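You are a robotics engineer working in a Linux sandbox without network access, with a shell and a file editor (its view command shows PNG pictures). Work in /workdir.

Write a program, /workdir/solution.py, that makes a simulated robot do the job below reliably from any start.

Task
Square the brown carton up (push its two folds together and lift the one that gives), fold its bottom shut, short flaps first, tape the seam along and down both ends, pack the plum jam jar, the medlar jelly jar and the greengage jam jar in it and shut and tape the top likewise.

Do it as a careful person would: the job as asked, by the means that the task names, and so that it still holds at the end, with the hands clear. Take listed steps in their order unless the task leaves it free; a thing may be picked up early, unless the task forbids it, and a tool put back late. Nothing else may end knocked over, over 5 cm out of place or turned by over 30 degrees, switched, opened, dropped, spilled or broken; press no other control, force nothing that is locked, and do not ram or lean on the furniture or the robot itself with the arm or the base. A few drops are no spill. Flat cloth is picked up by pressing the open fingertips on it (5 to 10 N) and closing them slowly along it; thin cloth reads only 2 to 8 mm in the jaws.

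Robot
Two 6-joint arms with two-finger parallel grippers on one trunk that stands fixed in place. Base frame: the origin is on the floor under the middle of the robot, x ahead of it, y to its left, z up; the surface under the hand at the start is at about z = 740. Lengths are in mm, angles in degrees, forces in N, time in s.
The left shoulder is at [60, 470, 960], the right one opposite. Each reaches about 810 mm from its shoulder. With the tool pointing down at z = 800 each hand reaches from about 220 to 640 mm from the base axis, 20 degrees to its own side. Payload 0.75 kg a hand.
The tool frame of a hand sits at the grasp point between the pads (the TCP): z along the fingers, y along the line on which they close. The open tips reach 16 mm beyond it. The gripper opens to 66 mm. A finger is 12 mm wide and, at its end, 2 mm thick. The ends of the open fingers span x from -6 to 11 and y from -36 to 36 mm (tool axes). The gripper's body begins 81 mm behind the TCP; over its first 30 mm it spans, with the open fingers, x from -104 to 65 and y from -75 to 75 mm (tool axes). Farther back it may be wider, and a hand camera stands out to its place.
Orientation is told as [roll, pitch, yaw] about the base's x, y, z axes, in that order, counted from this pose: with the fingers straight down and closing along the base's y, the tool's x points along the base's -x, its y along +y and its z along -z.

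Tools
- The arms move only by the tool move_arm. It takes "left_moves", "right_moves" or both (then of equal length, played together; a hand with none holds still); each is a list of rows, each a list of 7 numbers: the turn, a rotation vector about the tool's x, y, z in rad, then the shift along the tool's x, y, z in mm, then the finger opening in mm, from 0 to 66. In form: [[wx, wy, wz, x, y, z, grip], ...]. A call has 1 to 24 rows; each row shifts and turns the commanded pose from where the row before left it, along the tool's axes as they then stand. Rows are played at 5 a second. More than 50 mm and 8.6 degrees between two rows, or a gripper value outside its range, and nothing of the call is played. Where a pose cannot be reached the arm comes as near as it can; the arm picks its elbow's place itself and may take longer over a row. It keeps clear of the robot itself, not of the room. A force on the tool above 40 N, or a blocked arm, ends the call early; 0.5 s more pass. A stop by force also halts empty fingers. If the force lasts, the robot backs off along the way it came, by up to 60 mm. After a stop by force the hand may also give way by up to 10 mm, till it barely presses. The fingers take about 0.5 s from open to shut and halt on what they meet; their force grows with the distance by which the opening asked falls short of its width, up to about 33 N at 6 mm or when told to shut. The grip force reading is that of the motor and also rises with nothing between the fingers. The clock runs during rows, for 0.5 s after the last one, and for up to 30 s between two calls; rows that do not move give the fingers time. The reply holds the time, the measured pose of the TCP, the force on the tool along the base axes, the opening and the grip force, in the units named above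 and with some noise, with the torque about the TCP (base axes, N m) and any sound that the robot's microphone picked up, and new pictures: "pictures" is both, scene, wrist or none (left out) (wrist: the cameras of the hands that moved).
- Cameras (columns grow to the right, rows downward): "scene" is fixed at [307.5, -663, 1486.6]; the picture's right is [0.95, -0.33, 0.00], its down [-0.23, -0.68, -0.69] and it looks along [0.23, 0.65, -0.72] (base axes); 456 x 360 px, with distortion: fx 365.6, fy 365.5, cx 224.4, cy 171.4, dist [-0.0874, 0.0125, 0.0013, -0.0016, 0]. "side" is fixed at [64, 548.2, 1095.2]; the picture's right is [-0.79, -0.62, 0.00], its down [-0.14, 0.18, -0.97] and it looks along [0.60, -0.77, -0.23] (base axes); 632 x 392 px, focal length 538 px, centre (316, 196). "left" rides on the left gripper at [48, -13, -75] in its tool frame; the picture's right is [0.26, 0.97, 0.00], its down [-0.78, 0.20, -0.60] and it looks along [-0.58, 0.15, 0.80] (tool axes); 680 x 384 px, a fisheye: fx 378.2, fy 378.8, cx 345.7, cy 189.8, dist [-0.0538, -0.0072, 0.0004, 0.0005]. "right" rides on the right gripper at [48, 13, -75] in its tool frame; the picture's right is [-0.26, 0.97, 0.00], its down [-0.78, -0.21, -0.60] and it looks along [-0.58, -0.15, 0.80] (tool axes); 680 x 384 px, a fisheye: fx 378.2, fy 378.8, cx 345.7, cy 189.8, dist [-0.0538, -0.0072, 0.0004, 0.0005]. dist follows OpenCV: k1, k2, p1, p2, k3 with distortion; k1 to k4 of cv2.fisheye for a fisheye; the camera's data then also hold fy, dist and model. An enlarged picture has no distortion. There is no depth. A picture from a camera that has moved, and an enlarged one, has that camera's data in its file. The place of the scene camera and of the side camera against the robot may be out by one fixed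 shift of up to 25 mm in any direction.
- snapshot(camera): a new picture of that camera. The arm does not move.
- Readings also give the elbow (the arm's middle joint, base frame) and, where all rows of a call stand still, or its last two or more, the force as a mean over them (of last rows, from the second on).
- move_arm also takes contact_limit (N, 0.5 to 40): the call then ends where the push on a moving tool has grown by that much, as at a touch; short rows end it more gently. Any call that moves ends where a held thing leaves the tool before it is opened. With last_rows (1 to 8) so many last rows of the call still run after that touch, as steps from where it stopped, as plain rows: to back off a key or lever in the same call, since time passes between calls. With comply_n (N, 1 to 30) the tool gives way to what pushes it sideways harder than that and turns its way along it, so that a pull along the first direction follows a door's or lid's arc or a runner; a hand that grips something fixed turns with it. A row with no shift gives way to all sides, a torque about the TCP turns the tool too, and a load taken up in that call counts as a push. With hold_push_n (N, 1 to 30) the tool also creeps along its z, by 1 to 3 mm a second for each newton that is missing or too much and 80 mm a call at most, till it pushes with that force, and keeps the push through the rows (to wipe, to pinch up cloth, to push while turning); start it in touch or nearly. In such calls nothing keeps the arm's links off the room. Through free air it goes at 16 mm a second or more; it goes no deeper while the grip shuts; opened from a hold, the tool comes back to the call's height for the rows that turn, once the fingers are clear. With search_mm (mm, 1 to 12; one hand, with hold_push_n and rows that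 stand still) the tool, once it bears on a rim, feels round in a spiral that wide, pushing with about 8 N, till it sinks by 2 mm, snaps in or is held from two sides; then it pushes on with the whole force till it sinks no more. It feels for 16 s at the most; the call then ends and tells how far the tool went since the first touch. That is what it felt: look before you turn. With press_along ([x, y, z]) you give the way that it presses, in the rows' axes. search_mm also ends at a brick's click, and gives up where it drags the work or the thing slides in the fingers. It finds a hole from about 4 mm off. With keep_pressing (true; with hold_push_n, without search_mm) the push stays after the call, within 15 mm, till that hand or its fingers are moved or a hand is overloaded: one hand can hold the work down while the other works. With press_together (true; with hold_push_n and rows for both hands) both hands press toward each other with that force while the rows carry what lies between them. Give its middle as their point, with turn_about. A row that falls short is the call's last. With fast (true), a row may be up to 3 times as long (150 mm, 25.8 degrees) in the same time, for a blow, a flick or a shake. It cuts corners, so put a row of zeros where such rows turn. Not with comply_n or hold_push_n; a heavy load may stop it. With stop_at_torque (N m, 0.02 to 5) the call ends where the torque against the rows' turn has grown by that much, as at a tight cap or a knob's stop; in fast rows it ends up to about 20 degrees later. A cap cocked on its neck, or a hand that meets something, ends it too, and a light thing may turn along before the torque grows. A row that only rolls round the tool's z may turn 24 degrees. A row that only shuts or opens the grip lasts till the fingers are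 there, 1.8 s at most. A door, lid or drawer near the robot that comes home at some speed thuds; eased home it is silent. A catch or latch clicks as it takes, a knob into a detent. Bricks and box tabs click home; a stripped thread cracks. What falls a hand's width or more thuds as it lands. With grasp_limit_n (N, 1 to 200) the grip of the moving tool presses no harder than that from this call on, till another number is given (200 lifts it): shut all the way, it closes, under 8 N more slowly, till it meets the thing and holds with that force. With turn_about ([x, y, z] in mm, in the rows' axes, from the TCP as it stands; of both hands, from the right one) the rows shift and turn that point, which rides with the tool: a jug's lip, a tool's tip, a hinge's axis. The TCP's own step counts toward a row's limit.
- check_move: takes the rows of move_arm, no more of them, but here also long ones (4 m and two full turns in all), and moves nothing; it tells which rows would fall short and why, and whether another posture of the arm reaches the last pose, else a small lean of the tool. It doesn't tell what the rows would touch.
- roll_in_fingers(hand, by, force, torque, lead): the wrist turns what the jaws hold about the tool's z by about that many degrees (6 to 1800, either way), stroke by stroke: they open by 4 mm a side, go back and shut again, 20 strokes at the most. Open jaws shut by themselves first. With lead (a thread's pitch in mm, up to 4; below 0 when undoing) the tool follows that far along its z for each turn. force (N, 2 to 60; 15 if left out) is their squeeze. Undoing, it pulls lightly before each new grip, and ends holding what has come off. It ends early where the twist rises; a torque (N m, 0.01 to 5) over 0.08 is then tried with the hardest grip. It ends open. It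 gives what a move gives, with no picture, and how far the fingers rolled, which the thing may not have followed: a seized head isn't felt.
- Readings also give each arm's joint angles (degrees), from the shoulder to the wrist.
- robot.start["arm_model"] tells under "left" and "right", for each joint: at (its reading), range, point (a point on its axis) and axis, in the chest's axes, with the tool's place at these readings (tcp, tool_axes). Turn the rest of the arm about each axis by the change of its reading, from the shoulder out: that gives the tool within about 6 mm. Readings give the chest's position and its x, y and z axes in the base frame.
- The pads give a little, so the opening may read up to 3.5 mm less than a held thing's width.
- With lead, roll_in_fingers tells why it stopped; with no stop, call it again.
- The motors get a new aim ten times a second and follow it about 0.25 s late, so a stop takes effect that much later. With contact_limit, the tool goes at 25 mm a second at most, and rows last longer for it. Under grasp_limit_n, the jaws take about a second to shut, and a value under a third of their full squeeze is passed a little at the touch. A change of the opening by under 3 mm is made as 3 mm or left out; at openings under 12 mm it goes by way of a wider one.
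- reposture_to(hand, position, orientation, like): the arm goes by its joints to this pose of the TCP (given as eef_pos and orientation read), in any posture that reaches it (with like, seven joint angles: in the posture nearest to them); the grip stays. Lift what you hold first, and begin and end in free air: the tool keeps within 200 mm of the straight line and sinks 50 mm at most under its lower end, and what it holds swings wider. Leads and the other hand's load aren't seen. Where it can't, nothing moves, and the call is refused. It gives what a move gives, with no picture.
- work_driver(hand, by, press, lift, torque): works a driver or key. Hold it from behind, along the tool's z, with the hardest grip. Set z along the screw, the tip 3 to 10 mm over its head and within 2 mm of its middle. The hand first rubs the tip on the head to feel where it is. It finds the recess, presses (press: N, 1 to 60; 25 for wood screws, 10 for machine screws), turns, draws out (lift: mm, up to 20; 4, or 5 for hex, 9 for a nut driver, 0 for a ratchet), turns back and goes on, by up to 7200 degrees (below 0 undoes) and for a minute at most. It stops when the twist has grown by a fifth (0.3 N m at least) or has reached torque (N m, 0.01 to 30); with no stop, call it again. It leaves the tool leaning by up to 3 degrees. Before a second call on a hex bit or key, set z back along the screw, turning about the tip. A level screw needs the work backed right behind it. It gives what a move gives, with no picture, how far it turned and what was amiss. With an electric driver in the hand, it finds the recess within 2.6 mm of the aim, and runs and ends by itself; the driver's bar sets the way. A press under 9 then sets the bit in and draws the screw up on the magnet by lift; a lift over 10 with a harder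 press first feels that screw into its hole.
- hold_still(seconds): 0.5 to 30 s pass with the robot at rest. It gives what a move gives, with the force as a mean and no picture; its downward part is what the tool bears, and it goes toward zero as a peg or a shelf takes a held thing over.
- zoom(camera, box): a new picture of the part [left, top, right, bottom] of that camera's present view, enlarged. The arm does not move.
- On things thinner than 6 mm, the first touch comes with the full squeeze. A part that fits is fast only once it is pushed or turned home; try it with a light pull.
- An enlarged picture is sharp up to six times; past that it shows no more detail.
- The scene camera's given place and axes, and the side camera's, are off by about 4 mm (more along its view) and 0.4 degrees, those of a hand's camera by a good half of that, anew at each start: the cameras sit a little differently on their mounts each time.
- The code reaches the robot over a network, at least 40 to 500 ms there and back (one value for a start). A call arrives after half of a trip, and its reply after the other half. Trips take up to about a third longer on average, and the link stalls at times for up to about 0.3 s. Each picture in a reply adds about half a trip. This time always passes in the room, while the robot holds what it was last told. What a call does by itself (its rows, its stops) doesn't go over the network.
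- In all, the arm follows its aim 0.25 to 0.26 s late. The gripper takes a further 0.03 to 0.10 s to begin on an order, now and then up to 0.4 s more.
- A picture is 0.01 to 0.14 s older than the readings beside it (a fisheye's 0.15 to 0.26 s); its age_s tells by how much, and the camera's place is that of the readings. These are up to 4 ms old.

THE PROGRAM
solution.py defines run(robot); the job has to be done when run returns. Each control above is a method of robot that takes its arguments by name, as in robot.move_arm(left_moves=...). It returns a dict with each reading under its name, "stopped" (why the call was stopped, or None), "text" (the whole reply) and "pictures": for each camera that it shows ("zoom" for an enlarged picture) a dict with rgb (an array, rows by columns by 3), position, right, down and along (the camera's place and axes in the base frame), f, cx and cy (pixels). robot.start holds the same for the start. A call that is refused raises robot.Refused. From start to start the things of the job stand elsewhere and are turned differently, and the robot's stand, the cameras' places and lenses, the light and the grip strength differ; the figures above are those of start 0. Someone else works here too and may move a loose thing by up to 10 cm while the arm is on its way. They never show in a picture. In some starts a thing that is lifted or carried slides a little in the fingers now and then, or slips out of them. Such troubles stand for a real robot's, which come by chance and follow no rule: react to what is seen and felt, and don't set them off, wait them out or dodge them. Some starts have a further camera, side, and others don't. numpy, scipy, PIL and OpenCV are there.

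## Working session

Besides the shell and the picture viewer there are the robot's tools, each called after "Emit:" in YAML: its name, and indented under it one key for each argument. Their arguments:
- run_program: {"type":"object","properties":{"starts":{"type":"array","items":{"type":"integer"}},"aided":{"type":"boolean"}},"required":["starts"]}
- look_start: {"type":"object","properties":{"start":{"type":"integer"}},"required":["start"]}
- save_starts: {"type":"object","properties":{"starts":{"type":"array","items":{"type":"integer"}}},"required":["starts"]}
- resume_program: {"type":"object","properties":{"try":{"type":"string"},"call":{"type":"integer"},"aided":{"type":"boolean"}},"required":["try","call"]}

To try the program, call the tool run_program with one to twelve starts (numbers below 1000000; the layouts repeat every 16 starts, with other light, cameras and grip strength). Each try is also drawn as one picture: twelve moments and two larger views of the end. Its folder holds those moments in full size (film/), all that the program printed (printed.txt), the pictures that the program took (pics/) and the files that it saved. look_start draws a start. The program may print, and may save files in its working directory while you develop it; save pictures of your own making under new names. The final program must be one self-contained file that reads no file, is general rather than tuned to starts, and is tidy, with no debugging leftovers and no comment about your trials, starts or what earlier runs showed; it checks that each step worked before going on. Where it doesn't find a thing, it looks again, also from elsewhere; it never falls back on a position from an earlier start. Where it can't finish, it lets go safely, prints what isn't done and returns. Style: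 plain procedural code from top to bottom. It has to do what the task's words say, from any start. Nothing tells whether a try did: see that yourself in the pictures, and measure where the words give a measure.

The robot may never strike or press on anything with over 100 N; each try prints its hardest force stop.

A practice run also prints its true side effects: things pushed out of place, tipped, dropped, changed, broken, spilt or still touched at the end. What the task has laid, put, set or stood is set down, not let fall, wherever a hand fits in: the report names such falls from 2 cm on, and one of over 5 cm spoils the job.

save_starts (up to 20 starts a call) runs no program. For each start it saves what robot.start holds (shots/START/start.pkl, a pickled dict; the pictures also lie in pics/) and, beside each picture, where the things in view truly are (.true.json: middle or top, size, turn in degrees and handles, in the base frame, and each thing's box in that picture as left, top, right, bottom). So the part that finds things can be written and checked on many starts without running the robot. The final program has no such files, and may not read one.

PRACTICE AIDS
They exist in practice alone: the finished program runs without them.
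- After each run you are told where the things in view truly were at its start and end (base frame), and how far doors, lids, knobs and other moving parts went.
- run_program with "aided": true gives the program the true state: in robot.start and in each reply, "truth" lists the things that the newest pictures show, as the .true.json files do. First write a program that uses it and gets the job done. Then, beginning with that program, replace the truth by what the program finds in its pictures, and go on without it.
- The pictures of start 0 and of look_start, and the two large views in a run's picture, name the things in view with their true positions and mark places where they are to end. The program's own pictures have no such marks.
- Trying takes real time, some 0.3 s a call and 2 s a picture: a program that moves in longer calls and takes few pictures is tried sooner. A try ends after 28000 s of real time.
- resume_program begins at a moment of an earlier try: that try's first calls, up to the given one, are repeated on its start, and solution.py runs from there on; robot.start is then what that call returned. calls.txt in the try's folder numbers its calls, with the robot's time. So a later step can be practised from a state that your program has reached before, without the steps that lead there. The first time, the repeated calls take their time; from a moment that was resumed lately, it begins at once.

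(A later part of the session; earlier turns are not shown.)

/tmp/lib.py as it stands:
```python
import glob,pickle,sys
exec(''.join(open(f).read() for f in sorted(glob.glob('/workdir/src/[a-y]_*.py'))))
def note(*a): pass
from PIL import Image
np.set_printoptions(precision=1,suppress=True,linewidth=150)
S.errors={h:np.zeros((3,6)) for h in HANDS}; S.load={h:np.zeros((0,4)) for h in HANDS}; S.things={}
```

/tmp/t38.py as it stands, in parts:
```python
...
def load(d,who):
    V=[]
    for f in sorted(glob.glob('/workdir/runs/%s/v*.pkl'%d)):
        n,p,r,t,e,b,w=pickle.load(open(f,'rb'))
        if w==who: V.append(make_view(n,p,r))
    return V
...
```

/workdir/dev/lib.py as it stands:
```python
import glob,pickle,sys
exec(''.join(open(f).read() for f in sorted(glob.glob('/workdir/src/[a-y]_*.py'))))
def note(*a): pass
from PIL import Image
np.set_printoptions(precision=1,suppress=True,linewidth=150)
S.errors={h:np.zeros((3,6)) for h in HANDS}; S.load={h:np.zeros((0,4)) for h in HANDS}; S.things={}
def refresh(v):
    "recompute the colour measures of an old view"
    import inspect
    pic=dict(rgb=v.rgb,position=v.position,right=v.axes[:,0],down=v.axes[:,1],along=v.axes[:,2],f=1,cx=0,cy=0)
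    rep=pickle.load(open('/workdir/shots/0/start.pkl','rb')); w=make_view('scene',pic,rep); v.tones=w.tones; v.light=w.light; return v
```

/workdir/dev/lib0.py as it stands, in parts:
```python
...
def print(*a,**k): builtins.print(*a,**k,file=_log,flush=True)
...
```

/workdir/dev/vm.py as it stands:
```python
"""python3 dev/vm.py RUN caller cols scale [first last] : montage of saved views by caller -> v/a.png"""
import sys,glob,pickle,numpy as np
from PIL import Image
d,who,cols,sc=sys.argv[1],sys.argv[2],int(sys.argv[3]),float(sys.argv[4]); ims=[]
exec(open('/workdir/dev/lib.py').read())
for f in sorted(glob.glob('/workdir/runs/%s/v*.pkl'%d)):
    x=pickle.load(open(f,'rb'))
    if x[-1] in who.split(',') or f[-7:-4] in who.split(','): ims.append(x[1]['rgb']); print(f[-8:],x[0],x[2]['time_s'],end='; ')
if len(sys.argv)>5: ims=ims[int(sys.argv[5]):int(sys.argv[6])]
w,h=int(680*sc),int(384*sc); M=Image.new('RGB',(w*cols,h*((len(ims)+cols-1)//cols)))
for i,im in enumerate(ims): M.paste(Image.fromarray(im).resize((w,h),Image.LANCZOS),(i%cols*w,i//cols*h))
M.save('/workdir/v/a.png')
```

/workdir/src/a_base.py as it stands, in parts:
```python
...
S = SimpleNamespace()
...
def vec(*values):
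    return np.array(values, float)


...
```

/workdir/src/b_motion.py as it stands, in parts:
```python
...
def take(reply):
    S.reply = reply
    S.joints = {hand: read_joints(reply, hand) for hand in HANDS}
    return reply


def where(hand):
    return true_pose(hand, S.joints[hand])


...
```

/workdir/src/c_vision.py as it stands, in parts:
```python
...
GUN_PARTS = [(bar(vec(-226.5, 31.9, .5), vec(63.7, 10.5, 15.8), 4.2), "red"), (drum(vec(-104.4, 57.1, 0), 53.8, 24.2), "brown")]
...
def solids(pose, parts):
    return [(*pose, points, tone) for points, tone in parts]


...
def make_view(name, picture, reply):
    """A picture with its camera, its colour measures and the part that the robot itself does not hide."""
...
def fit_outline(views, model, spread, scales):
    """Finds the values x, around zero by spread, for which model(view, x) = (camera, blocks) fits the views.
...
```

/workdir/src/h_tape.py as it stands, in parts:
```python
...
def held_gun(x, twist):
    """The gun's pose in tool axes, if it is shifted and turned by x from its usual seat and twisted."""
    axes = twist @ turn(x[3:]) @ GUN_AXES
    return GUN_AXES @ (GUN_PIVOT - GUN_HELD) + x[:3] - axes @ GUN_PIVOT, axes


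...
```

View /workdir/v/a.png

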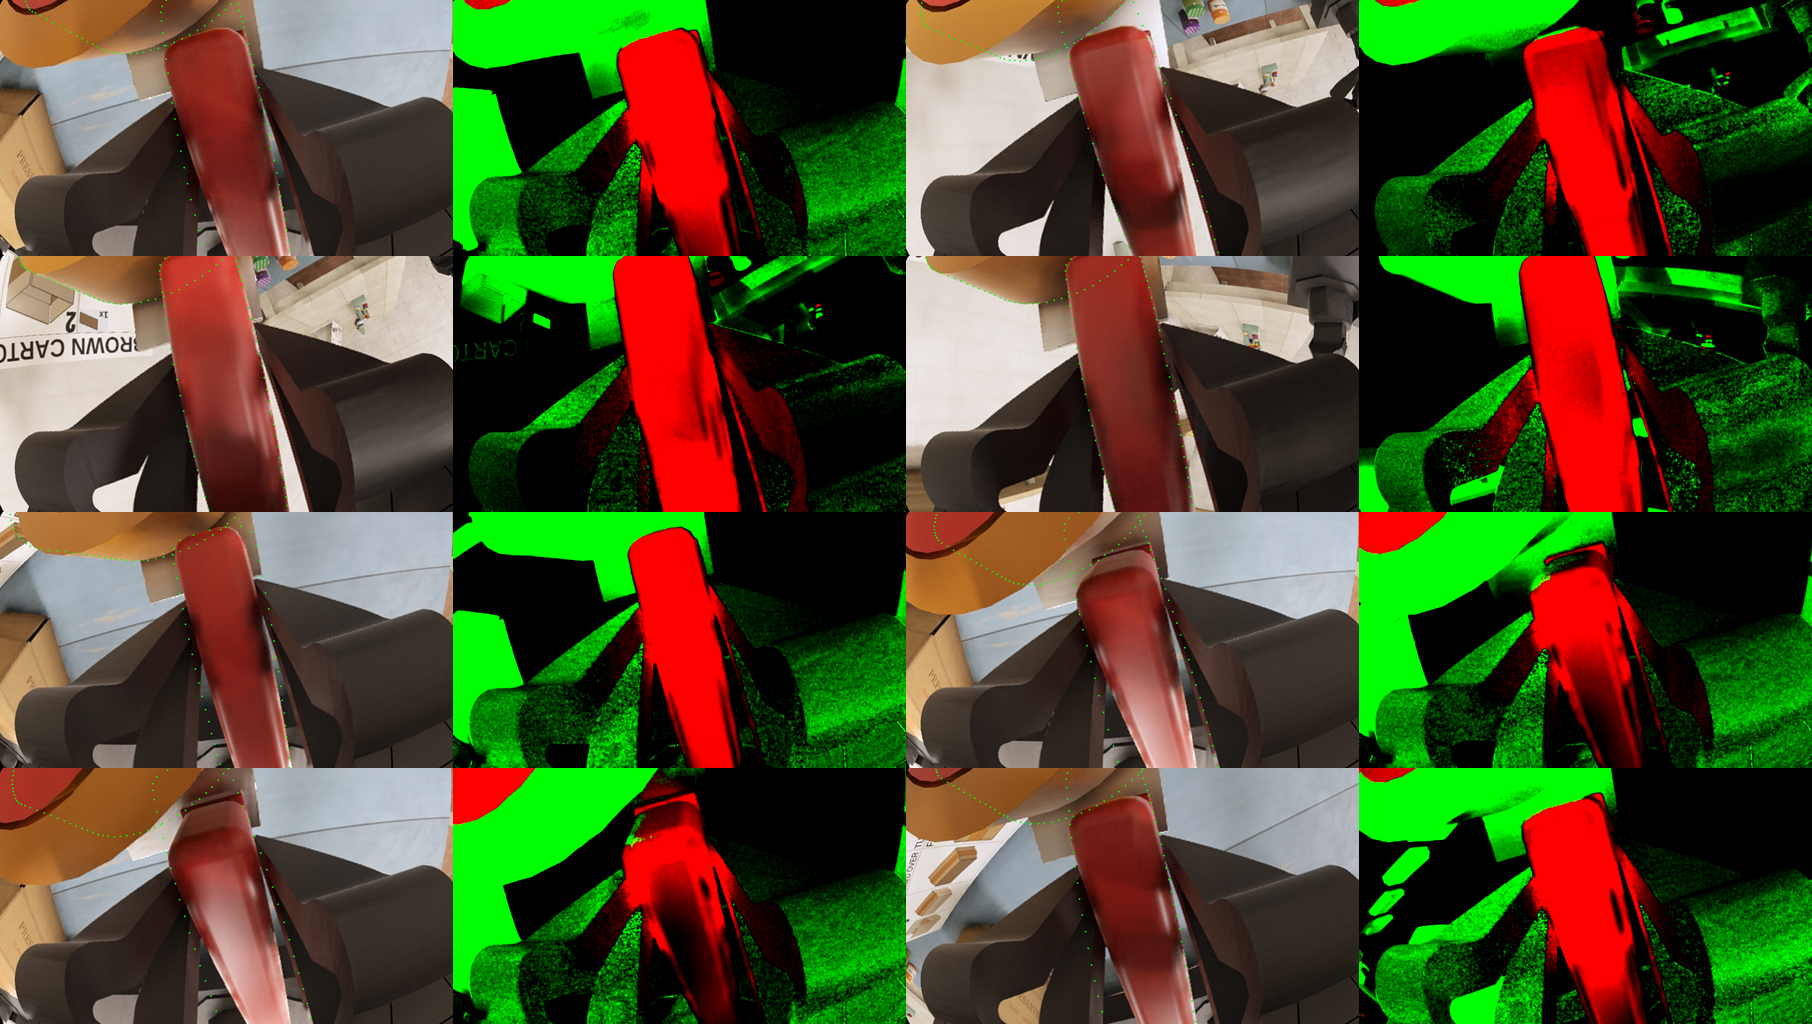

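```bash
cd /workdir; cat > /tmp/t1.py <<'EOF'
exec(open('/workdir/dev/lib.py').read())
for d in ['070_start6','070_start9','070_start17','070_start20','070_start23','065_start2']:
    last=None; print(d)
    for f in sorted(glob.glob('/workdir/runs/%s/v*.pkl'%d)):
        name,pic,reply,tr,err,box,who=pickle.load(open(f,'rb'))
        if who=='see_gun' and last!='see_gun' and last!='<listcomp>' and last!='recheck':
            S.errors=err; take(reply); view=make_view(name,pic,reply); view.clear[:]=1
            p,R=where('right'); res=[]
            for d0 in (0,12,24,36):
                def model(view,x):
                    roller,axes=held_gun(x+vec(0,0,0,0,d0,0),np.eye(3)); return view,solids((p+R@roller,R@axes),GUN_PARTS)
                x,_,share=fit_outline([view],model,vec(4,2,4,5,5,8),(24,16,10,6,4,2.5,1.5,1.5)); res.append((share,x+vec(0,0,0,0,d0,0)))
            b=max(res,key=lambda r:r[0])
            print('  ',f[-8:],reply['time_s'],reply['right_gripper_width'],reply['right_grip_force'],[round(r[0],2) for r in res],b[1])
        last=who
EOF
python3 /tmp/t1.py 2>&1 | head -70
```

```text
070_start6
   v094.pkl 864.2 22.0 33.0 [np.float64(0.54), np.float64(0.99), np.float64(1.0), np.float64(0.87)] [-6.1 -1.5  2.2  0.1 26.3  0.5]
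   v118.pkl 1054.4 22.0 33.4 [np.float64(0.52), np.float64(0.52), np.float64(0.99), np.float64(1.0)] [-6.3 -1.8  2.7  0.2 32.7  0.4]
   v142.pkl 1253.1 22.0 33.4 [np.float64(0.48), np.float64(0.52), np.float64(0.99), np.float64(0.89)] [-9.1 -1.6  3.8  0.1 33.3  0.2]
   v168.pkl 1469.3 21.6 32.5 [np.float64(0.79), np.float64(0.72), np.float64(0.75), np.float64(0.83)] [-6.1 -0.5  9.   1.3 21.3  2.4]
   v173.pkl 1541.5 22.0 33.0 [np.float64(0.4), np.float64(0.44), np.float64(0.73), np.float64(0.99)] [-8.  -1.3  4.9 -0.9 38.7  0.1]
   v178.pkl 1609.5 21.6 33.1 [np.float64(0.37), np.float64(0.52), np.float64(0.64), np.float64(0.76)] [-8.3  0.3  4.5  1.7 38.6 -6.2]
   v183.pkl 1678.8 22.0 33.2 [np.float64(0.5), np.float64(0.8), np.float64(0.84), np.float64(1.0)] [-5.  -1.3  3.7  0.2 30.7  0.3]
   v207.pkl 1868.0 22.0 32.8 [np.float64(0.37), np.float64(0.52), np.float64(0.6), np.float64(0.98)] [-8.5 -0.7  5.7 -1.  41.4 -0.1]
   v212.pkl 1932.3 22.0 32.6 [np.float64(0.49), np.float64(0.54), np.float64(0.77), np.float64(0.99)] [-6.  -1.1  4.  -0.1 34.4  0.1]
   v236.pkl 2122.4 22.0 33.1 [np.float64(0.91), np.float64(0.91), np.float64(0.92), np.float64(0.91)] [-6.  -1.8  4.1 -0.3 19.  -0.1]
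   v241.pkl 2190.9 22.0 32.8 [np.float64(0.49), np.float64(0.55), np.float64(0.75), np.float64(0.99)] [-6.3 -1.4  2.8 -0.1 32.8  0.1]
   v265.pkl 2379.6 22.0 33.2 [np.float64(0.85), np.float64(0.86), np.float64(0.55), np.float64(0.6)] [-3.7 -1.4  1.7 -0.5  2.6  0.4]
070_start9
   v080.pkl 893.3 21.8 33.2 [np.float64(0.91), np.float64(0.9), np.float64(0.9), np.float64(0.65)] [-2.9 -1.5 -0.1  0.7  8.9  0.2]
   v103.pkl 1095.7 21.8 32.9 [np.float64(0.9), np.float64(0.9), np.float64(0.91), np.float64(0.61)] [-3.8 -1.7  1.8  0.3  8.4  0.1]
   v126.pkl 1297.2 21.8 33.3 [np.float64(0.89), np.float64(0.89), np.float64(0.63), np.float64(0.6)] [-0.8 -1.4 -0.6  0.2  3.6  0.4]
   v151.pkl 1525.6 21.8 32.9 [np.float64(0.89), np.float64(0.9), np.float64(0.54), np.float64(0.46)] [-0.3 -1.4 -1.   0.  -0.7  0.4]
   v174.pkl 1731.9 21.8 33.1 [np.float64(0.9), np.float64(0.89), np.float64(0.53), np.float64(0.49)] [-0.3 -0.7 -2.2 -0.5 -1.7  0.1]
   v197.pkl 1941.1 21.8 32.3 [np.float64(0.93), np.float64(0.92), np.float64(0.92), np.float64(0.69)] [-5.5 -1.6  1.7  0.5 10.9  0.1]
   v226.pkl 2217.1 21.8 32.5 [np.float64(0.92), np.float64(0.93), np.float64(0.93), np.float64(0.62)] [-4.7 -1.6  2.5  0.3  9.3  0.1]
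   v249.pkl 2426.9 21.8 32.8 [np.float64(0.89), np.float64(0.89), np.float64(0.66), np.float64(0.58)] [-1.4 -1.5 -0.5  0.4  3.6  0.3]
   v272.pkl 2643.0 21.8 33.0 [np.float64(0.9), np.float64(0.9), np.float64(0.52), np.float64(0.49)] [-0.9 -1.1 -0.3 -0.  -2.   0.2]
   v297.pkl 2867.9 21.8 32.9 [np.float64(0.9), np.float64(0.88), np.float64(0.57), np.float64(0.52)] [ 0.4 -1.3 -1.2 -0.2 -1.4  0.1]
   v320.pkl 3069.5 21.8 33.1 [np.float64(0.9), np.float64(0.9), np.float64(0.51), np.float64(0.49)] [-0.5 -1.1 -1.3 -0.2 -1.7  0.3]
   v343.pkl 3283.3 21.8 32.9 [np.float64(0.9), np.float64(0.89), np.float64(0.62), np.float64(0.49)] [ 1.4 -0.8  0.9  0.2 -2.3  1.4]
   v368.pkl 3519.0 21.8 33.2 [np.float64(0.94), np.float64(0.94), np.float64(0.94), np.float64(0.71)] [-4.6 -1.7  1.7  0.4 10.1  0.2]
   v391.pkl 3724.6 21.8 32.7 [np.float64(0.88), np.float64(0.88), np.float64(0.51), np.float64(0.52)] [-1.3 -1.6  0.1  0.3 -2.4  0.5]
   v414.pkl 3937.1 21.8 32.5 [np.float64(0.9), np.float64(0.9), np.float64(0.53), np.float64(0.45)] [-0.7 -1.1  0.3  0.1 -2.2  0.4]
   v439.pkl 4169.1 21.8 33.4 [np.float64(0.89), np.float64(0.89), np.float64(0.65), np.float64(0.59)] [-1.4 -1.3 -0.3  0.4  4.2  0.4]
   v462.pkl 4374.0 21.8 33.3 [np.float64(0.9), np.float64(0.89), np.float64(0.53), np.float64(0.47)] [ 0.3 -0.5 -1.1 -0.6 -2.1  0.4]
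   v485.pkl 4580.3 21.8 33.4 [np.float64(0.9), np.float64(0.9), np.float64(0.51), np.float64(0.48)] [-0.3 -0.8 -2.  -0.6 -1.7  0.1]
   v515.pkl 4864.2 21.8 33.2 [np.float64(0.91), np.float64(0.91), np.float64(0.92), np.float64(0.73)] [-5.7 -1.9  1.4  0.1 12.6  0.1]
   v574.pkl 5559.9 21.8 33.1 [np.float64(0.98), np.float64(0.98), np.float64(0.99), np.float64(0.73)] [-8.9 -1.6  2.8  0.2 19.7  0.4]
   v579.pkl 5628.9 21.8 33.2 [np.float64(0.89), np.float64(0.89), np.float64(0.6), np.float64(0.62)] [-2.3 -1.2 -1.2 -0.1  2.4  0.1]
   v602.pkl 5826.3 21.8 32.9 [np.float64(0.89), np.float64(0.88), np.float64(0.53), np.float64(0.49)] [ 0.7 -1.  -1.2 -0.4 -1.6 -0. ]
   v625.pkl 6036.9 21.8 33.0 [np.float64(0.94), np.float64(0.94), np.float64(0.94), np.float64(0.68)] [-4.6 -1.6  1.8  0.4  9.9  0.3]
   v630.pkl 6108.3 21.8 33.3 [np.float64(0.89), np.float64(0.88), np.float64(0.57), np.float64(0.49)] [ 0.4 -1.1 -1.2 -0.4 -1.3 -0.1]
070_start17
   v075.pkl 761.6 21.8 33.2 [np.float64(0.89), np.float64(0.9), np.float64(0.55), np.float64(0.48)] [-0.2 -0.7 -2.1 -0.2 -1.1  0.8]
   v099.pkl 979.6 21.8 33.3 [np.float64(0.92), np.float64(0.92), np.float64(0.92), np.float64(0.7)] [-3.2 -1.2  1.5  0.6 13.   0.2]
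   v123.pkl 1195.1 21.8 32.5 [np.float64(0.88), np.float64(0.88), np.float64(0.87), np.float64(0.4)] [ 1.2 -0.8 -1.3  0.2 -0.9  0.6]
   v148.pkl 1433.0 21.8 32.9 [np.float64(0.94), np.float64(0.93), np.float64(0.93), np.float64(0.81)] [-3.5 -1.3  1.6  0.6 13.4  0.2]
   v171.pkl 1642.2 21.8 32.6 [np.float64(0.89), np.float64(0.88), np.float64(0.85), np.float64(0.43)] [ 0.3 -0.5 -1.2 -0.4 -1.2  0.8]
   v194.pkl 1848.9 21.8 32.5 [np.float64(0.94), np.float64(0.94), np.float64(0.94), np.float64(0.85)] [-2.9 -1.   1.6  0.6 13.3  0.2]
   v219.pkl 2081.6 21.8 33.1 [np.float64(0.94), np.float64(0.94), np.float64(0.94), np.float64(0.77)] [-2.8 -0.9  1.1  0.6 12.3  0.2]
   v242.pkl 2292.2 21.8 33.2 [np.float64(0.86), np.float64(0.86), np.float64(0.55), np.float64(0.45)] [-0.4 -0.5 -0.4 -0.2 -2.5  0.2]
   v265.pkl 2514.8 21.8 32.6 [np.float64(0.91), np.float64(0.91), np.float64(0.92), np.float64(0.72)] [-2.6 -1.2  2.3  0.5 11.9  0.2]
   v290.pkl 2754.5 21.8 32.9 [np.float64(0.91), np.float64(0.91), np.float64(0.91), np.float64(0.73)] [-2.5 -1.4  1.6  0.6 12.   0.2]
   v313.pkl 2971.7 21.8 33.1 [np.float64(0.94), np.float64(0.94), np.float64(0.94), np.float64(0.82)] [-3.6 -0.9  1.7  0.4 14.   0. ]
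   v341.pkl 3242.1 21.8 32.7 [np.float64(0.91), np.float64(0.94), np.float64(0.94), np.float64(0.94)] [-4.4 -1.2  2.9  0.3 15.1  0.4]
070_start20
   v088.pkl 953.0 21.8 33.4 [np.float64(0.89), np.float64(0.89), np.float64(0.7), np.float64(0.4)] [-0.3 -3.3 -3.8 -0.3  0.8  1.4]
   v111.pkl 1176.6 21.8 33.0 [np.float64(0.91), np.float64(0.91), np.float64(0.85), np.float64(0.66)] [-4.6 -2.9  3.8  0.3 13.8  0.2]
   v134.pkl 1392.9 21.8 32.7 [np.float64(0.87), np.float64(0.85), np.float64(0.61), np.float64(0.64)] [-1.4 -3.7 -1.8  0.8  6.7  0.6]
   v159.pkl 1636.9 21.8 33.4 [np.float64(0.88), np.float64(0.87), np.float64(0.54), np.float64(0.52)] [-2.4 -3.8 -1.9  0.5 -1.2  0.6]
   v182.pkl 1857.2 21.8 32.7 [np.float64(0.87), np.float64(0.88), np.float64(0.64), np.float64(0.65)] [-5.3 -4.  -1.5  0.9 11.1  0.6]
   v205.pkl 2082.9 21.8 33.1 [np.float64(0.87), np.float64(0.87), np.float64(0.86), np.float64(0.66)] [-6.4 -2.9 -1.2 -0.3 14.  -0.3]
   v225.pkl 2284.9 21.8 32.7 [np.float64(0.78), np.float64(0.9), np.float64(0.9), np.float64(0.63)] [-6.4 -4.  -1.4  0.9 15.4  0.6]
   v253.pkl 2563.5 21.8 32.9 [np.float64(0.88), np.float64(0.88), np.float64(0.51), np.float64(0.42)] [-0.9 -3.9 -1.8  0.7  2.5  0.8]
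   v306.pkl 3257.3 21.8 32.8 [np.float64(0.89), np.float64(0.9), np.float64(0.9), np.float64(0.61)] [-6.7 -3.9 -0.9  0.6 15.3  0.3]
   v311.pkl 3335.6 21.8 32.8 [np.float64(0.79), np.float64(0.91), np.float64(0.91), np.float64(0.76)] [-4.3 -3.7 -1.6  0.9 15.3  0.6]
   v316.pkl 3414.0 21.8 32.9 [np.float64(0.85), np.float64(0.84), np.float64(0.6), np.float64(0.57)] [-2.  -3.6 -1.7  0.6  2.3  0.6]
   v339.pkl 3634.7 21.8 32.8 [np.float64(0.88), np.float64(0.88), np.float64(0.65), np.float64(0.64)] [-3.1 -3.6 -1.7  0.7  6.3  0.5]
   v362.pkl 3859.5 21.8 33.4 [np.float64(0.9), np.float64(0.9), np.float64(0.66), np.float64(0.59)] [-4.8 -2.8  7.5 -0.1 13.3  0.5]
   v367.pkl 3933.7 21.8 32.8 [np.float64(0.89), np.float64(0.89), np.float64(0.65), np.float64(0.62)] [-4.  -3.8 -1.6  0.7  6.8  0.5]
070_start23
   v098.pkl 1353.7 21.8 20.7 [np.float64(0.52), np.float64(0.47), np.float64(0.53), np.float64(0.56)] [-7.9 -0.2  3.2  1.  38.7  0.4]
065_start2
   v087.pkl 710.6 22.0 23.1 [np.float64(0.89), np.float64(0.89), np.float64(0.51), np.float64(0.49)] [-1.5 -3.3 -1.2  0.1  0.   0.3]
```

```bash
cd /workdir; sed -n '/CK 6/,$p' runs/070_start23/log.txt | head -32 | cut -c1-190; python3 - <<'EOF'
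exec(open('/workdir/dev/lib.py').read())
for f in sorted(glob.glob('/workdir/runs/070_start23/v*.pkl'))[-40:]:
    x=pickle.load(open(f,'rb'))
    t=[t for t in x[3] if 'gun' in t['name']]
    if t: print(f[-8:],x[-1],x[2]['time_s'],{k:v for k,v in t[0].items() if k in('centre','yaw','tilt','handles')})
EOF
python3 dev/vm.py 070_start23 see_gun,locate_gun,fetch_gun 3 0.8 0 9
```

```text
CK 6 t 1324.4
gun (477 -607 1.5) (0.52 0.57 -2.5) 1 (483 -606 769) 2
gun (478 -610 0.98) (1.7 -2.4 -0.52) 0.96 (483 -606 769) 2
hold tape gun 22 (0.54 0.2 0.26)
   seat (-7.2 0.33 -1 -2.3 0.34 -1.9) 0.52
   seat (-13.3 1.6 0.36 6.9 1.9 0.1) 0.54
recheck hold_long_flaps 0.89 4.2
held C (367 -104 859) yaw -23 up (0 0 -57) sq 89 lb:90 bb:90 fb:90 rb:90 bt:3 L (-1 0 3) (1 -6 21) 26 R (7 1 2) (-2 -1 -3) 22
(124 -45 90) lag (4 -5 1)
(116 -45 90 -5) lag (-4 -2 2)
(116 -25 90 -5 -1) lag (-6 -1 1)
(116 -6 90 -3 -1.5) lag (-6 4 -2)
(92 13 90 -2) lag (13 -4 3)
(84 12 90 -1.5 4) lag (15 -14 5)
   seat (-0.23 0.01 1.5 -1.3 -1.6 -11.8) 0.54
STOP stopped in row 14 (right hand): the held thing left the tool; the commanded pose is now the measured one
TROUBLE tape_seam the tape gun has slipped out of the fingers t 1407.8
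survey 0.78 C (361 -108 858) yaw -24 up (0 1 -57) sq 89 fb:85 bb:73 lb:82 rb:91
survey 0.75 C (361 -107 857) yaw -25 up (-0 -0 -57) sq 89 fb:78 bb:74 lb:81 rb:90
survey 0.73 C (361 -107 857) yaw -25 up (0 0 -57) sq 89 fb:78 bb:74 lb:80 rb:89
  is C (363 -104 859) yaw -24 up (-0 0 -57) sq 90 lb:87 bb:52 fb:52 rb:87
gun (348 -570 201) (-0.3 1.8 0.6) 0 (547 -109 769) -112
gun (280 -532 170) (3.4 -0.07 -2.1) 0.33 (547 -109 769) -112
gun (748 -714 288) (3.5 1.8 0.28) 0 (547 -109 769) -112
TROUBLE tape_seam the tape gun is not to be seen t 1477.1
REACH left:((53 24 17.8 25 90 135) -3.1)
REACH left:((54 26 17.8 25 88 135) -2.8)
survey 0.78 C (360 -108 857) yaw -24 up (0 1 -57) sq 89 fb:83 bb:73 lb:81 rb:88
survey 0.81 C (361 -107 857) yaw -24 up (-0 -0 -57) sq 89 fb:80 bb:53 lb:82 rb:88
  is C (363 -104 859) yaw -24 up (0 0 -57) sq 90 lb:87 bb:52 fb:52 rb:87
gun (349 -647 84) (0.91 0.43 -0) 0 (547 -109 769) -112
gun (297 -683 228) (0.5 0.25 0.02) 0 (547 -109 769) -112
v104.pkl survey 1439.5 {'centre': [547.0, -109.0, 769.0], 'yaw': -112.0, 'tilt': 0, 'handles': [[565.0, -16.0, 769.0]]}
v113.pkl survey 1506.7 {'centre': [547.0, -109.0, 769.0], 'yaw': -112.0, 'tilt': 0, 'handles': [[565.0, -16.0, 769.0]]}
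v120.pkl survey 1560.9 {'centre': [547.0, -109.0, 769.0], 'yaw': -112.0, 'tilt': 0, 'handles': [[565.0, -16.0, 769.0]]}
v125.pkl survey 1603.6 {'centre': [547.0, -109.0, 769.0], 'yaw': -112.0, 'tilt': 0, 'handles': [[565.0, -16.0, 769.0]]}
v130.pkl survey 1645.8 {'centre': [547.0, -109.0, 769.0], 'yaw': -112.0, 'tilt': 0, 'handles': [[565.0, -16.0, 769.0]]}
v135.pkl survey 1688.3 {'centre': [547.0, -109.0, 769.0], 'yaw': -112.0, 'tilt': 0, 'handles': [[565.0, -16.0, 769.0]]}
v140.pkl survey 1730.9 {'centre': [547.0, -109.0, 769.0], 'yaw': -112.0, 'tilt': 0, 'handles': [[565.0, -16.0, 769.0]]}
v096.pkl right 1329.8; v097.pkl right 1335.2; v098.pkl right 1353.7; v099.pkl right 1365.2; v102.pkl right 1403.1; v109.pkl right 1468.1; v110.pkl right 1472.2; v111.pkl right 1477.1; v116.pkl right 1522.7; v117.pkl right 1526.8; v118.pkl right 1531.5; v121.pkl right 1567.1; v122.pkl right 1572.1; v123.pkl right 1576.7; v126.pkl right 1609.8; v127.pkl right 1614.7; v128.pkl right 1619.3; v131.pkl right 1651.9; v132.pkl right 1656.8; v133.pkl right 1661.6; v136.pkl right 1694.7; v137.pkl right 1699.6; v138.pkl right 1704.4; v141.pkl right 1737.1; v142.pkl right 1742.1; v143.pkl right 1746.9; 
```

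```bash
cd /workdir; python3 dev/vm.py 070_start23 098,099,102,103,104,105,106,107,108 3 0.8; for s in 6 9; do echo; grep -A8 "tape gun has slipped" runs/070_start$s/log.txt | grep -E "^gun|TROUB" | cut -c1-120; done; grep -B6 "tape gun has slipped" runs/070_start9/log.txt | cut -c1-140
```

```text
v098.pkl right 1353.7; v099.pkl right 1365.2; v102.pkl right 1403.1; v103.pkl left 1437.3; v104.pkl right 1439.5; v105.pkl left 1446.5; v106.pkl right 1448.7; v107.pkl left 1457.2; v108.pkl right 1459.3; 
TROUBLE tape_seam the tape gun has slipped out of the fingers t 1623.4
gun (530 -492 349) (1.1 2.7 4.8) 1 (541 -488 769) -11
gun (532 -494 -12.2) (1.3 -1.9 -0.99) 0.89 (541 -488 769) -11
TROUBLE tape_seam the tape gun has slipped out of the fingers t 2500.1

TROUBLE tape_seam the tape gun has slipped out of the fingers t 2159.1
gun (482 -601 6.5) (1.3 -2.6 2.5) 1 (482 -603 769) 7
gun (484 -603 6.3) (2.4 -2.1 -0.18) 1 (482 -603 769) 7
survey 0.89 C (380 -99 857) yaw -24 up (-0 0 -57) sq 87 fb:80 bb:69 lb:90 rb:82
  is C (376 -98 859) yaw -23 up (0 0 -57) sq 88 lb:90 fb:90 bb:90 rb:90
gun (497 -586 9.9) (-2.2 -1.2 -2.1) 1 (496 -588 769) 10
gun (499 -588 9.7) (1.9 -1.7 -0.28) 1 (496 -588 769) 10
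hold tape gun 22 (0.17 -0.75 -0.58)
STOP stopped in row 10 (right hand): the held thing left the tool; the commanded pose is now the measured one
TROUBLE tape_seam the tape gun has slipped out of the fingers t 2159.1
```

View /workdir/v/a.png

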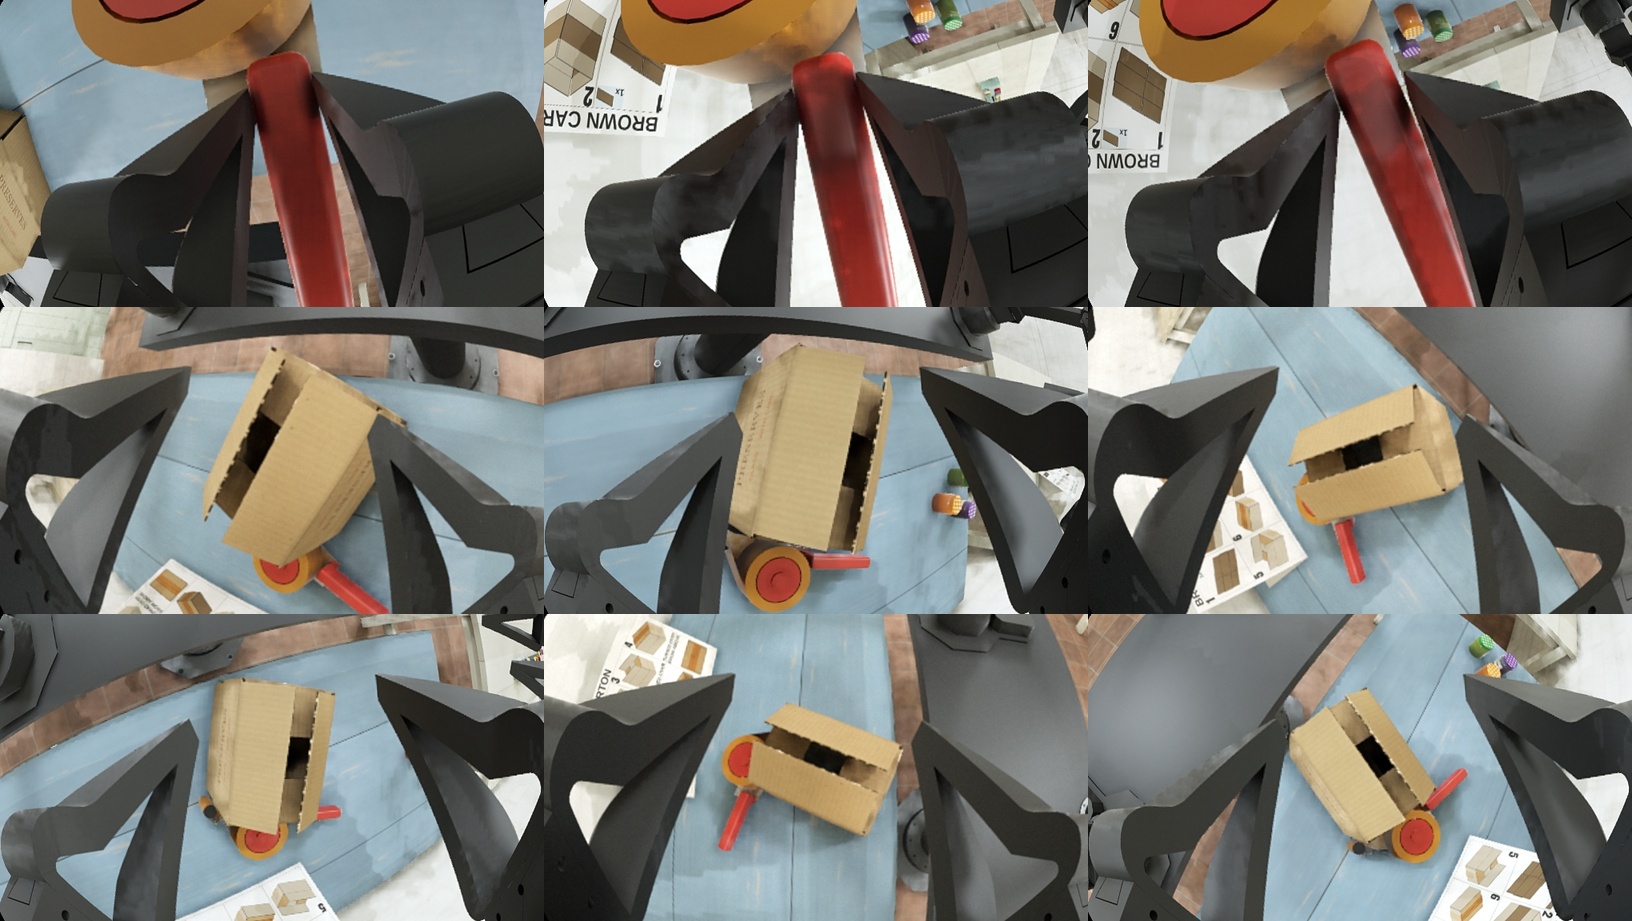

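```bash
cd /workdir; echo == 0; sed -n '/CK 4/,$p' runs/070_start0/log.txt | head -14 | cut -c1-170; echo == 13; sed -n '/CK 3/,$p' runs/070_start13/log.txt | grep -v behind | head -30 | cut -c1-170; echo == 27;  sed -n '/CK 3/,$p' runs/070_start27/log.txt | grep -v behind | head -70 | cut -c1-170
```

```text
== 0
CK 4 t 425.8
recheck upend 0.98 1.8
hold carton 2.2 (0.35 -2.2 -0.01)
upended C (370 -99 866) yaw -25 up (-3 2 -57) sq 90 lb:-3 L (1 -0 -1) (1 -1 2) 2 R (-3 2 3) (1 0 0) 66
survey 0.93 C (375 -98 858) yaw -21 up (-0 1 -57) sq 83 
  is C (378 -98 859) yaw -22 up (0 0 -57) sq 84 
CK 5 t 467.3
TROUBLE <lambda> the right arm cannot reach t 473.8
survey 0.88 C (375 -98 858) yaw -21 up (-0 1 -57) sq 83 
  is C (378 -98 859) yaw -22 up (0 0 -57) sq 84 
TROUBLE <lambda> the right arm cannot reach t 507.2
survey 0.88 C (375 -98 858) yaw -21 up (-0 1 -57) sq 83 
  is C (378 -98 859) yaw -22 up (0 0 -57) sq 84 
TROUBLE <lambda> the right arm cannot reach t 540.6
== 13
CK 3 t 564.2
recheck open_carton 0.92 2.7
touch (738 7.3 10.6) (743 6.6 18.1)
squeezed C (409 -52 747) yaw -85 up (57 5 0) sq 2.9  L (1 -0 2) (-2 24 0) 0 R (0 3 3) (-1 -23 -0) 50
opening C (408 -51 761) yaw -86 up (57 4 -0) sq 13.9  L (1 -1 3) (-2 20 -1) 0 R (-1 1 -2) (4 -19 -2) 50
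opening C (405 5 814) yaw -87 up (57 3 -0) sq 81  L (2 -1 2) (-2 6 -1) 0 R (0 1 1) (-1 -5 8) 50
opening C (406 9 813) yaw -87 up (57 3 -0) sq 132  L (3 -0 1) (-0 6 -1) 0 R (1 -7 -9) (-3 -9 3) 50
left out C (399 17 793) yaw -85 up (57 5 -0) sq 135  L (-0 -1 1) (4 -1 -3) 0 R (-7 -0 -12) (-3 -4 2) 50
overbent C (409 52 793) yaw -87 up (57 3 -0) sq 135  L (-1 -1 1) (4 -1 -3) 0 R (6 3 14) (-5 -7 13) 50
survey 1 C (405 -34 813) yaw -87 up (57 3 0) sq 84 
  is C (406 -32 813) yaw -87 up (57 3 -0) sq 83 
recheck open_carton 0.78 3.6
touch (739 8.1 13.1)
squeezed C (401 -28 814) yaw -85 up (57 5 0) sq 92  L (-6 -6 1) (-1 1 -0) 0 R (-6 12 1) (-2 -3 2) 50
opening C (408 -35 809) yaw -85 up (57 5 -0) sq 121  L (-2 -3 1) (-1 3 -1) 0 R (-1 3 1) (-3 -4 4) 50
left out C (403 -28 793) yaw -85 up (57 5 -0) sq 135  L (-1 -1 0) (4 -1 -3) 0 R (-5 1 -12) (-2 -5 4) 50
overbent C (414 6 793) yaw -87 up (57 3 -0) sq 135  L (-1 -1 0) (3 -0 -1) 0 R (7 3 13) (-7 -8 14) 50
survey 0.99 C (410 -87 813) yaw -87 up (57 3 0) sq 88 
  is C (411 -86 814) yaw -86 up (57 4 -0) sq 88 
CK 4 t 712.6
TROUBLE <lambda> the left arm cannot reach t 712.6
survey 0.98 C (410 -89 812) yaw -87 up (57 3 0) sq 88 
  is C (411 -86 814) yaw -86 up (57 4 -0) sq 88 
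TROUBLE <lambda> the left arm cannot reach t 740.2
REACH left:((50 33 18.1 33 113 63) -2)
survey 0.98 C (409 -89 812) yaw -87 up (57 3 0) sq 88 
  is C (411 -86 814) yaw -86 up (57 4 -0) sq 88 
TROUBLE <lambda> the left arm cannot reach t 762.9
REACH left:((50 33 18.1 33 112 63) -2.6)
survey 0.98 C (409 -89 812) yaw -87 up (57 3 0) sq 88 
== 27
CK 3 t 472.2
recheck open_carton 0.89 4.5
touch (740 6.6 16.8) (744 7 16.7)
squeezed C (407 -55 747) yaw -87 up (57 3 0) sq 2.5  L (3 1 1) (-1 24 0) 0 R (-1 1 1) (-1 -22 -2) 50
opening C (407 -53 762) yaw -87 up (57 3 -0) sq 15.4  L (2 1 1) (-2 21 -1) 0 R (-1 1 1) (4 -19 -2) 50
opening C (403 2 814) yaw -87 up (57 3 -0) sq 82  L (1 -2 1) (-1 6 1) 0 R (1 3 2) (-2 -5 7) 50
opening C (405 11 812) yaw -89 up (57 1 0) sq 130  L (7 4 1) (1 8 0) 0 R (1 -6 -9) (-2 -10 3) 50
left out C (397 21 793) yaw -86 up (57 4 -0) sq 135  L (-2 2 -1) (4 -1 -3) 0 R (-7 2 -11) (-1 -2 2) 50
overbent C (408 54 793) yaw -87 up (57 3 -0) sq 135  L (-3 2 -0) (3 -2 -2) 0 R (4 4 13) (-3 -5 12) 50
survey 0.95 C (409 -29 812) yaw -87 up (57 3 1) sq 82 
  is C (405 -30 813) yaw -87 up (57 3 -0) sq 82 
recheck open_carton 0.88 2.1
touch (741 7.1 13.7)
squeezed C (399 -28 814) yaw -86 up (57 4 0) sq 90  L (-6 -7 0) (-0 1 -0) 0 R (-6 11 2) (-4 -2 1) 50
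opening C (406 -32 809) yaw -85 up (57 5 0) sq 120  L (-1 -3 1) (-1 2 -1) 0 R (-1 3 1) (-3 -4 4) 50
left out C (400 -27 793) yaw -85 up (57 5 0) sq 135  L (-2 1 -1) (4 -1 -2) 0 R (-7 0 -12) (-2 -3 2) 50
overbent C (410 8 793) yaw -86 up (57 4 -0) sq 135  L (-3 1 -1) (3 -1 -2) 0 R (5 5 13) (-1 -3 10) 50
survey 0.98 C (412 -75 812) yaw -85 up (57 4 0) sq 81 
  is C (408 -78 813) yaw -86 up (57 4 0) sq 81 
recheck open_carton 0.75 2.8
touch (741 7.5 12.7)
squeezed C (404 -73 814) yaw -85 up (57 5 -0) sq 90  L (-8 -7 1) (-1 2 -0) 0 R (-5 12 2) (-2 -1 1) 50
opening C (408 -80 808) yaw -85 up (57 5 0) sq 123  L (-4 -4 1) (-1 2 -0) 0 R (-3 4 -2) (-3 -3 4) 50
left out C (403 -74 794) yaw -84 up (57 6 -0) sq 134  L (-2 0 -1) (4 -1 -2) 0 R (-9 0 -11) (-3 -2 2) 50
overbent C (413 -42 793) yaw -84 up (57 6 -0) sq 135  L (-3 1 -1) (4 -2 -2) 0 R (5 4 12) (-6 -6 12) 50
survey 0.99 C (419 -123 812) yaw -84 up (57 6 0) sq 80 
  is C (414 -124 812) yaw -85 up (57 5 0) sq 80 
recheck open_carton 0.75 2.9
touch (742 8.1 9.8)
squeezed C (407 -120 814) yaw -83 up (57 7 0) sq 90  L (-10 -8 1) (-0 2 -1) 0 R (-9 12 -3) (-2 -0 1) 50
opening C (414 -127 809) yaw -83 up (57 7 0) sq 125  L (-3 -4 2) (-0 2 -2) 0 R (-3 4 -3) (-3 -3 3) 50
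left out C (408 -121 794) yaw -82 up (57 8 0) sq 134  L (-2 -1 -1) (3 -3 -2) 0 R (-8 2 -10) (-3 -1 2) 50
overbent C (419 -90 793) yaw -83 up (57 7 -0) sq 135  L (-3 0 -1) (3 -3 -4) 0 R (5 3 13) (-2 -4 13) 50
survey 0.99 C (424 -172 812) yaw -82 up (57 8 0) sq 80 
  is C (419 -173 812) yaw -83 up (57 7 -0) sq 80 
STOP stopped in row 9 (right hand): the force on the tool passed its limit at 49 N (the readings are from after the stop); the commanded pose is now the measured one
touch (889 12.7 12.1)
dragged C (413 -145 812) yaw -83 up (57 7 -0) sq 103  L (0 -0 1) (-0 1 1) 66 R (0 1 -3) (-4 -3 1) 30
survey 0.99 C (419 -157 813) yaw -83 up (57 7 1) sq 93 
  is C (415 -158 814) yaw -83 up (57 7 -0) sq 92 
recheck open_carton 0.94 2.2
touch (741 7.9 10.2)
squeezed C (413 -154 813) yaw -82 up (57 8 -0) sq 98  L (-1 -1 0) (-4 9 2) 0 R (-5 8 -3) (0 -2 2) 50
opening C (418 -177 806) yaw -82 up (57 8 -0) sq 124  L (0 -2 1) (-1 6 3) 0 R (-5 8 -3) (-2 -3 2) 50
left out C (417 -175 794) yaw -81 up (57 9 0) sq 134  L (-1 1 -5) (5 -3 -3) 0 R (-4 3 -10) (-2 -1 2) 50
overbent C (422 -159 793) yaw -81 up (57 9 -0) sq 135  L (-2 1 -5) (2 -2 -2) 0 R (8 8 14) (-2 -0 15) 50
survey 0.98 C (433 -219 813) yaw -82 up (57 8 0) sq 88 
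  is C (429 -221 814) yaw -82 up (57 8 -0) sq 88 
CK 4 t 904.9
TROUBLE <lambda> the left arm cannot reach t 904.9
survey 0.99 C (434 -220 814) yaw -81 up (57 9 0) sq 88 
  is C (429 -221 814) yaw -82 up (57 8 -0) sq 88 
TROUBLE <lambda> the left arm cannot reach t 933.6
survey 0.99 C (434 -220 813) yaw -82 up (57 8 0) sq 87 
  is C (429 -221 814) yaw -82 up (57 8 -0) sq 88 
TROUBLE <lambda> the left arm cannot reach t 963.6
survey 0.99 C (433 -220 813) yaw -81 up (57 8 0) sq 88 
  is C (429 -221 814) yaw -82 up (57 8 -0) sq 88 
TROUBLE <lambda> the left arm cannot reach t 994.1
survey 0.99 C (433 -220 814) yaw -82 up (57 8 0) sq 88 
  is C (429 -221 814) yaw -82 up (57 8 -0) sq 88 
TROUBLE <lambda> the left arm cannot reach t 1023.8
survey 0.99 C (433 -220 813) yaw -81 up (57 9 0) sq 88 
  is C (429 -221 814) yaw -82 up (57 8 -0) sq 88 
TROUBLE <lambda> the left arm cannot reach t 1053.4
survey 0.99 C (433 -220 813) yaw -82 up (57 8 0) sq 88 
  is C (429 -221 814) yaw -82 up (57 8 -0) sq 88 
TROUBLE <lambda> the left arm cannot reach t 1083.2
survey 0.97 C (433 -220 813) yaw -81 up (57 9 0) sq 88 
  is C (429 -221 814) yaw -82 up (57 8 -0) sq 88 
```

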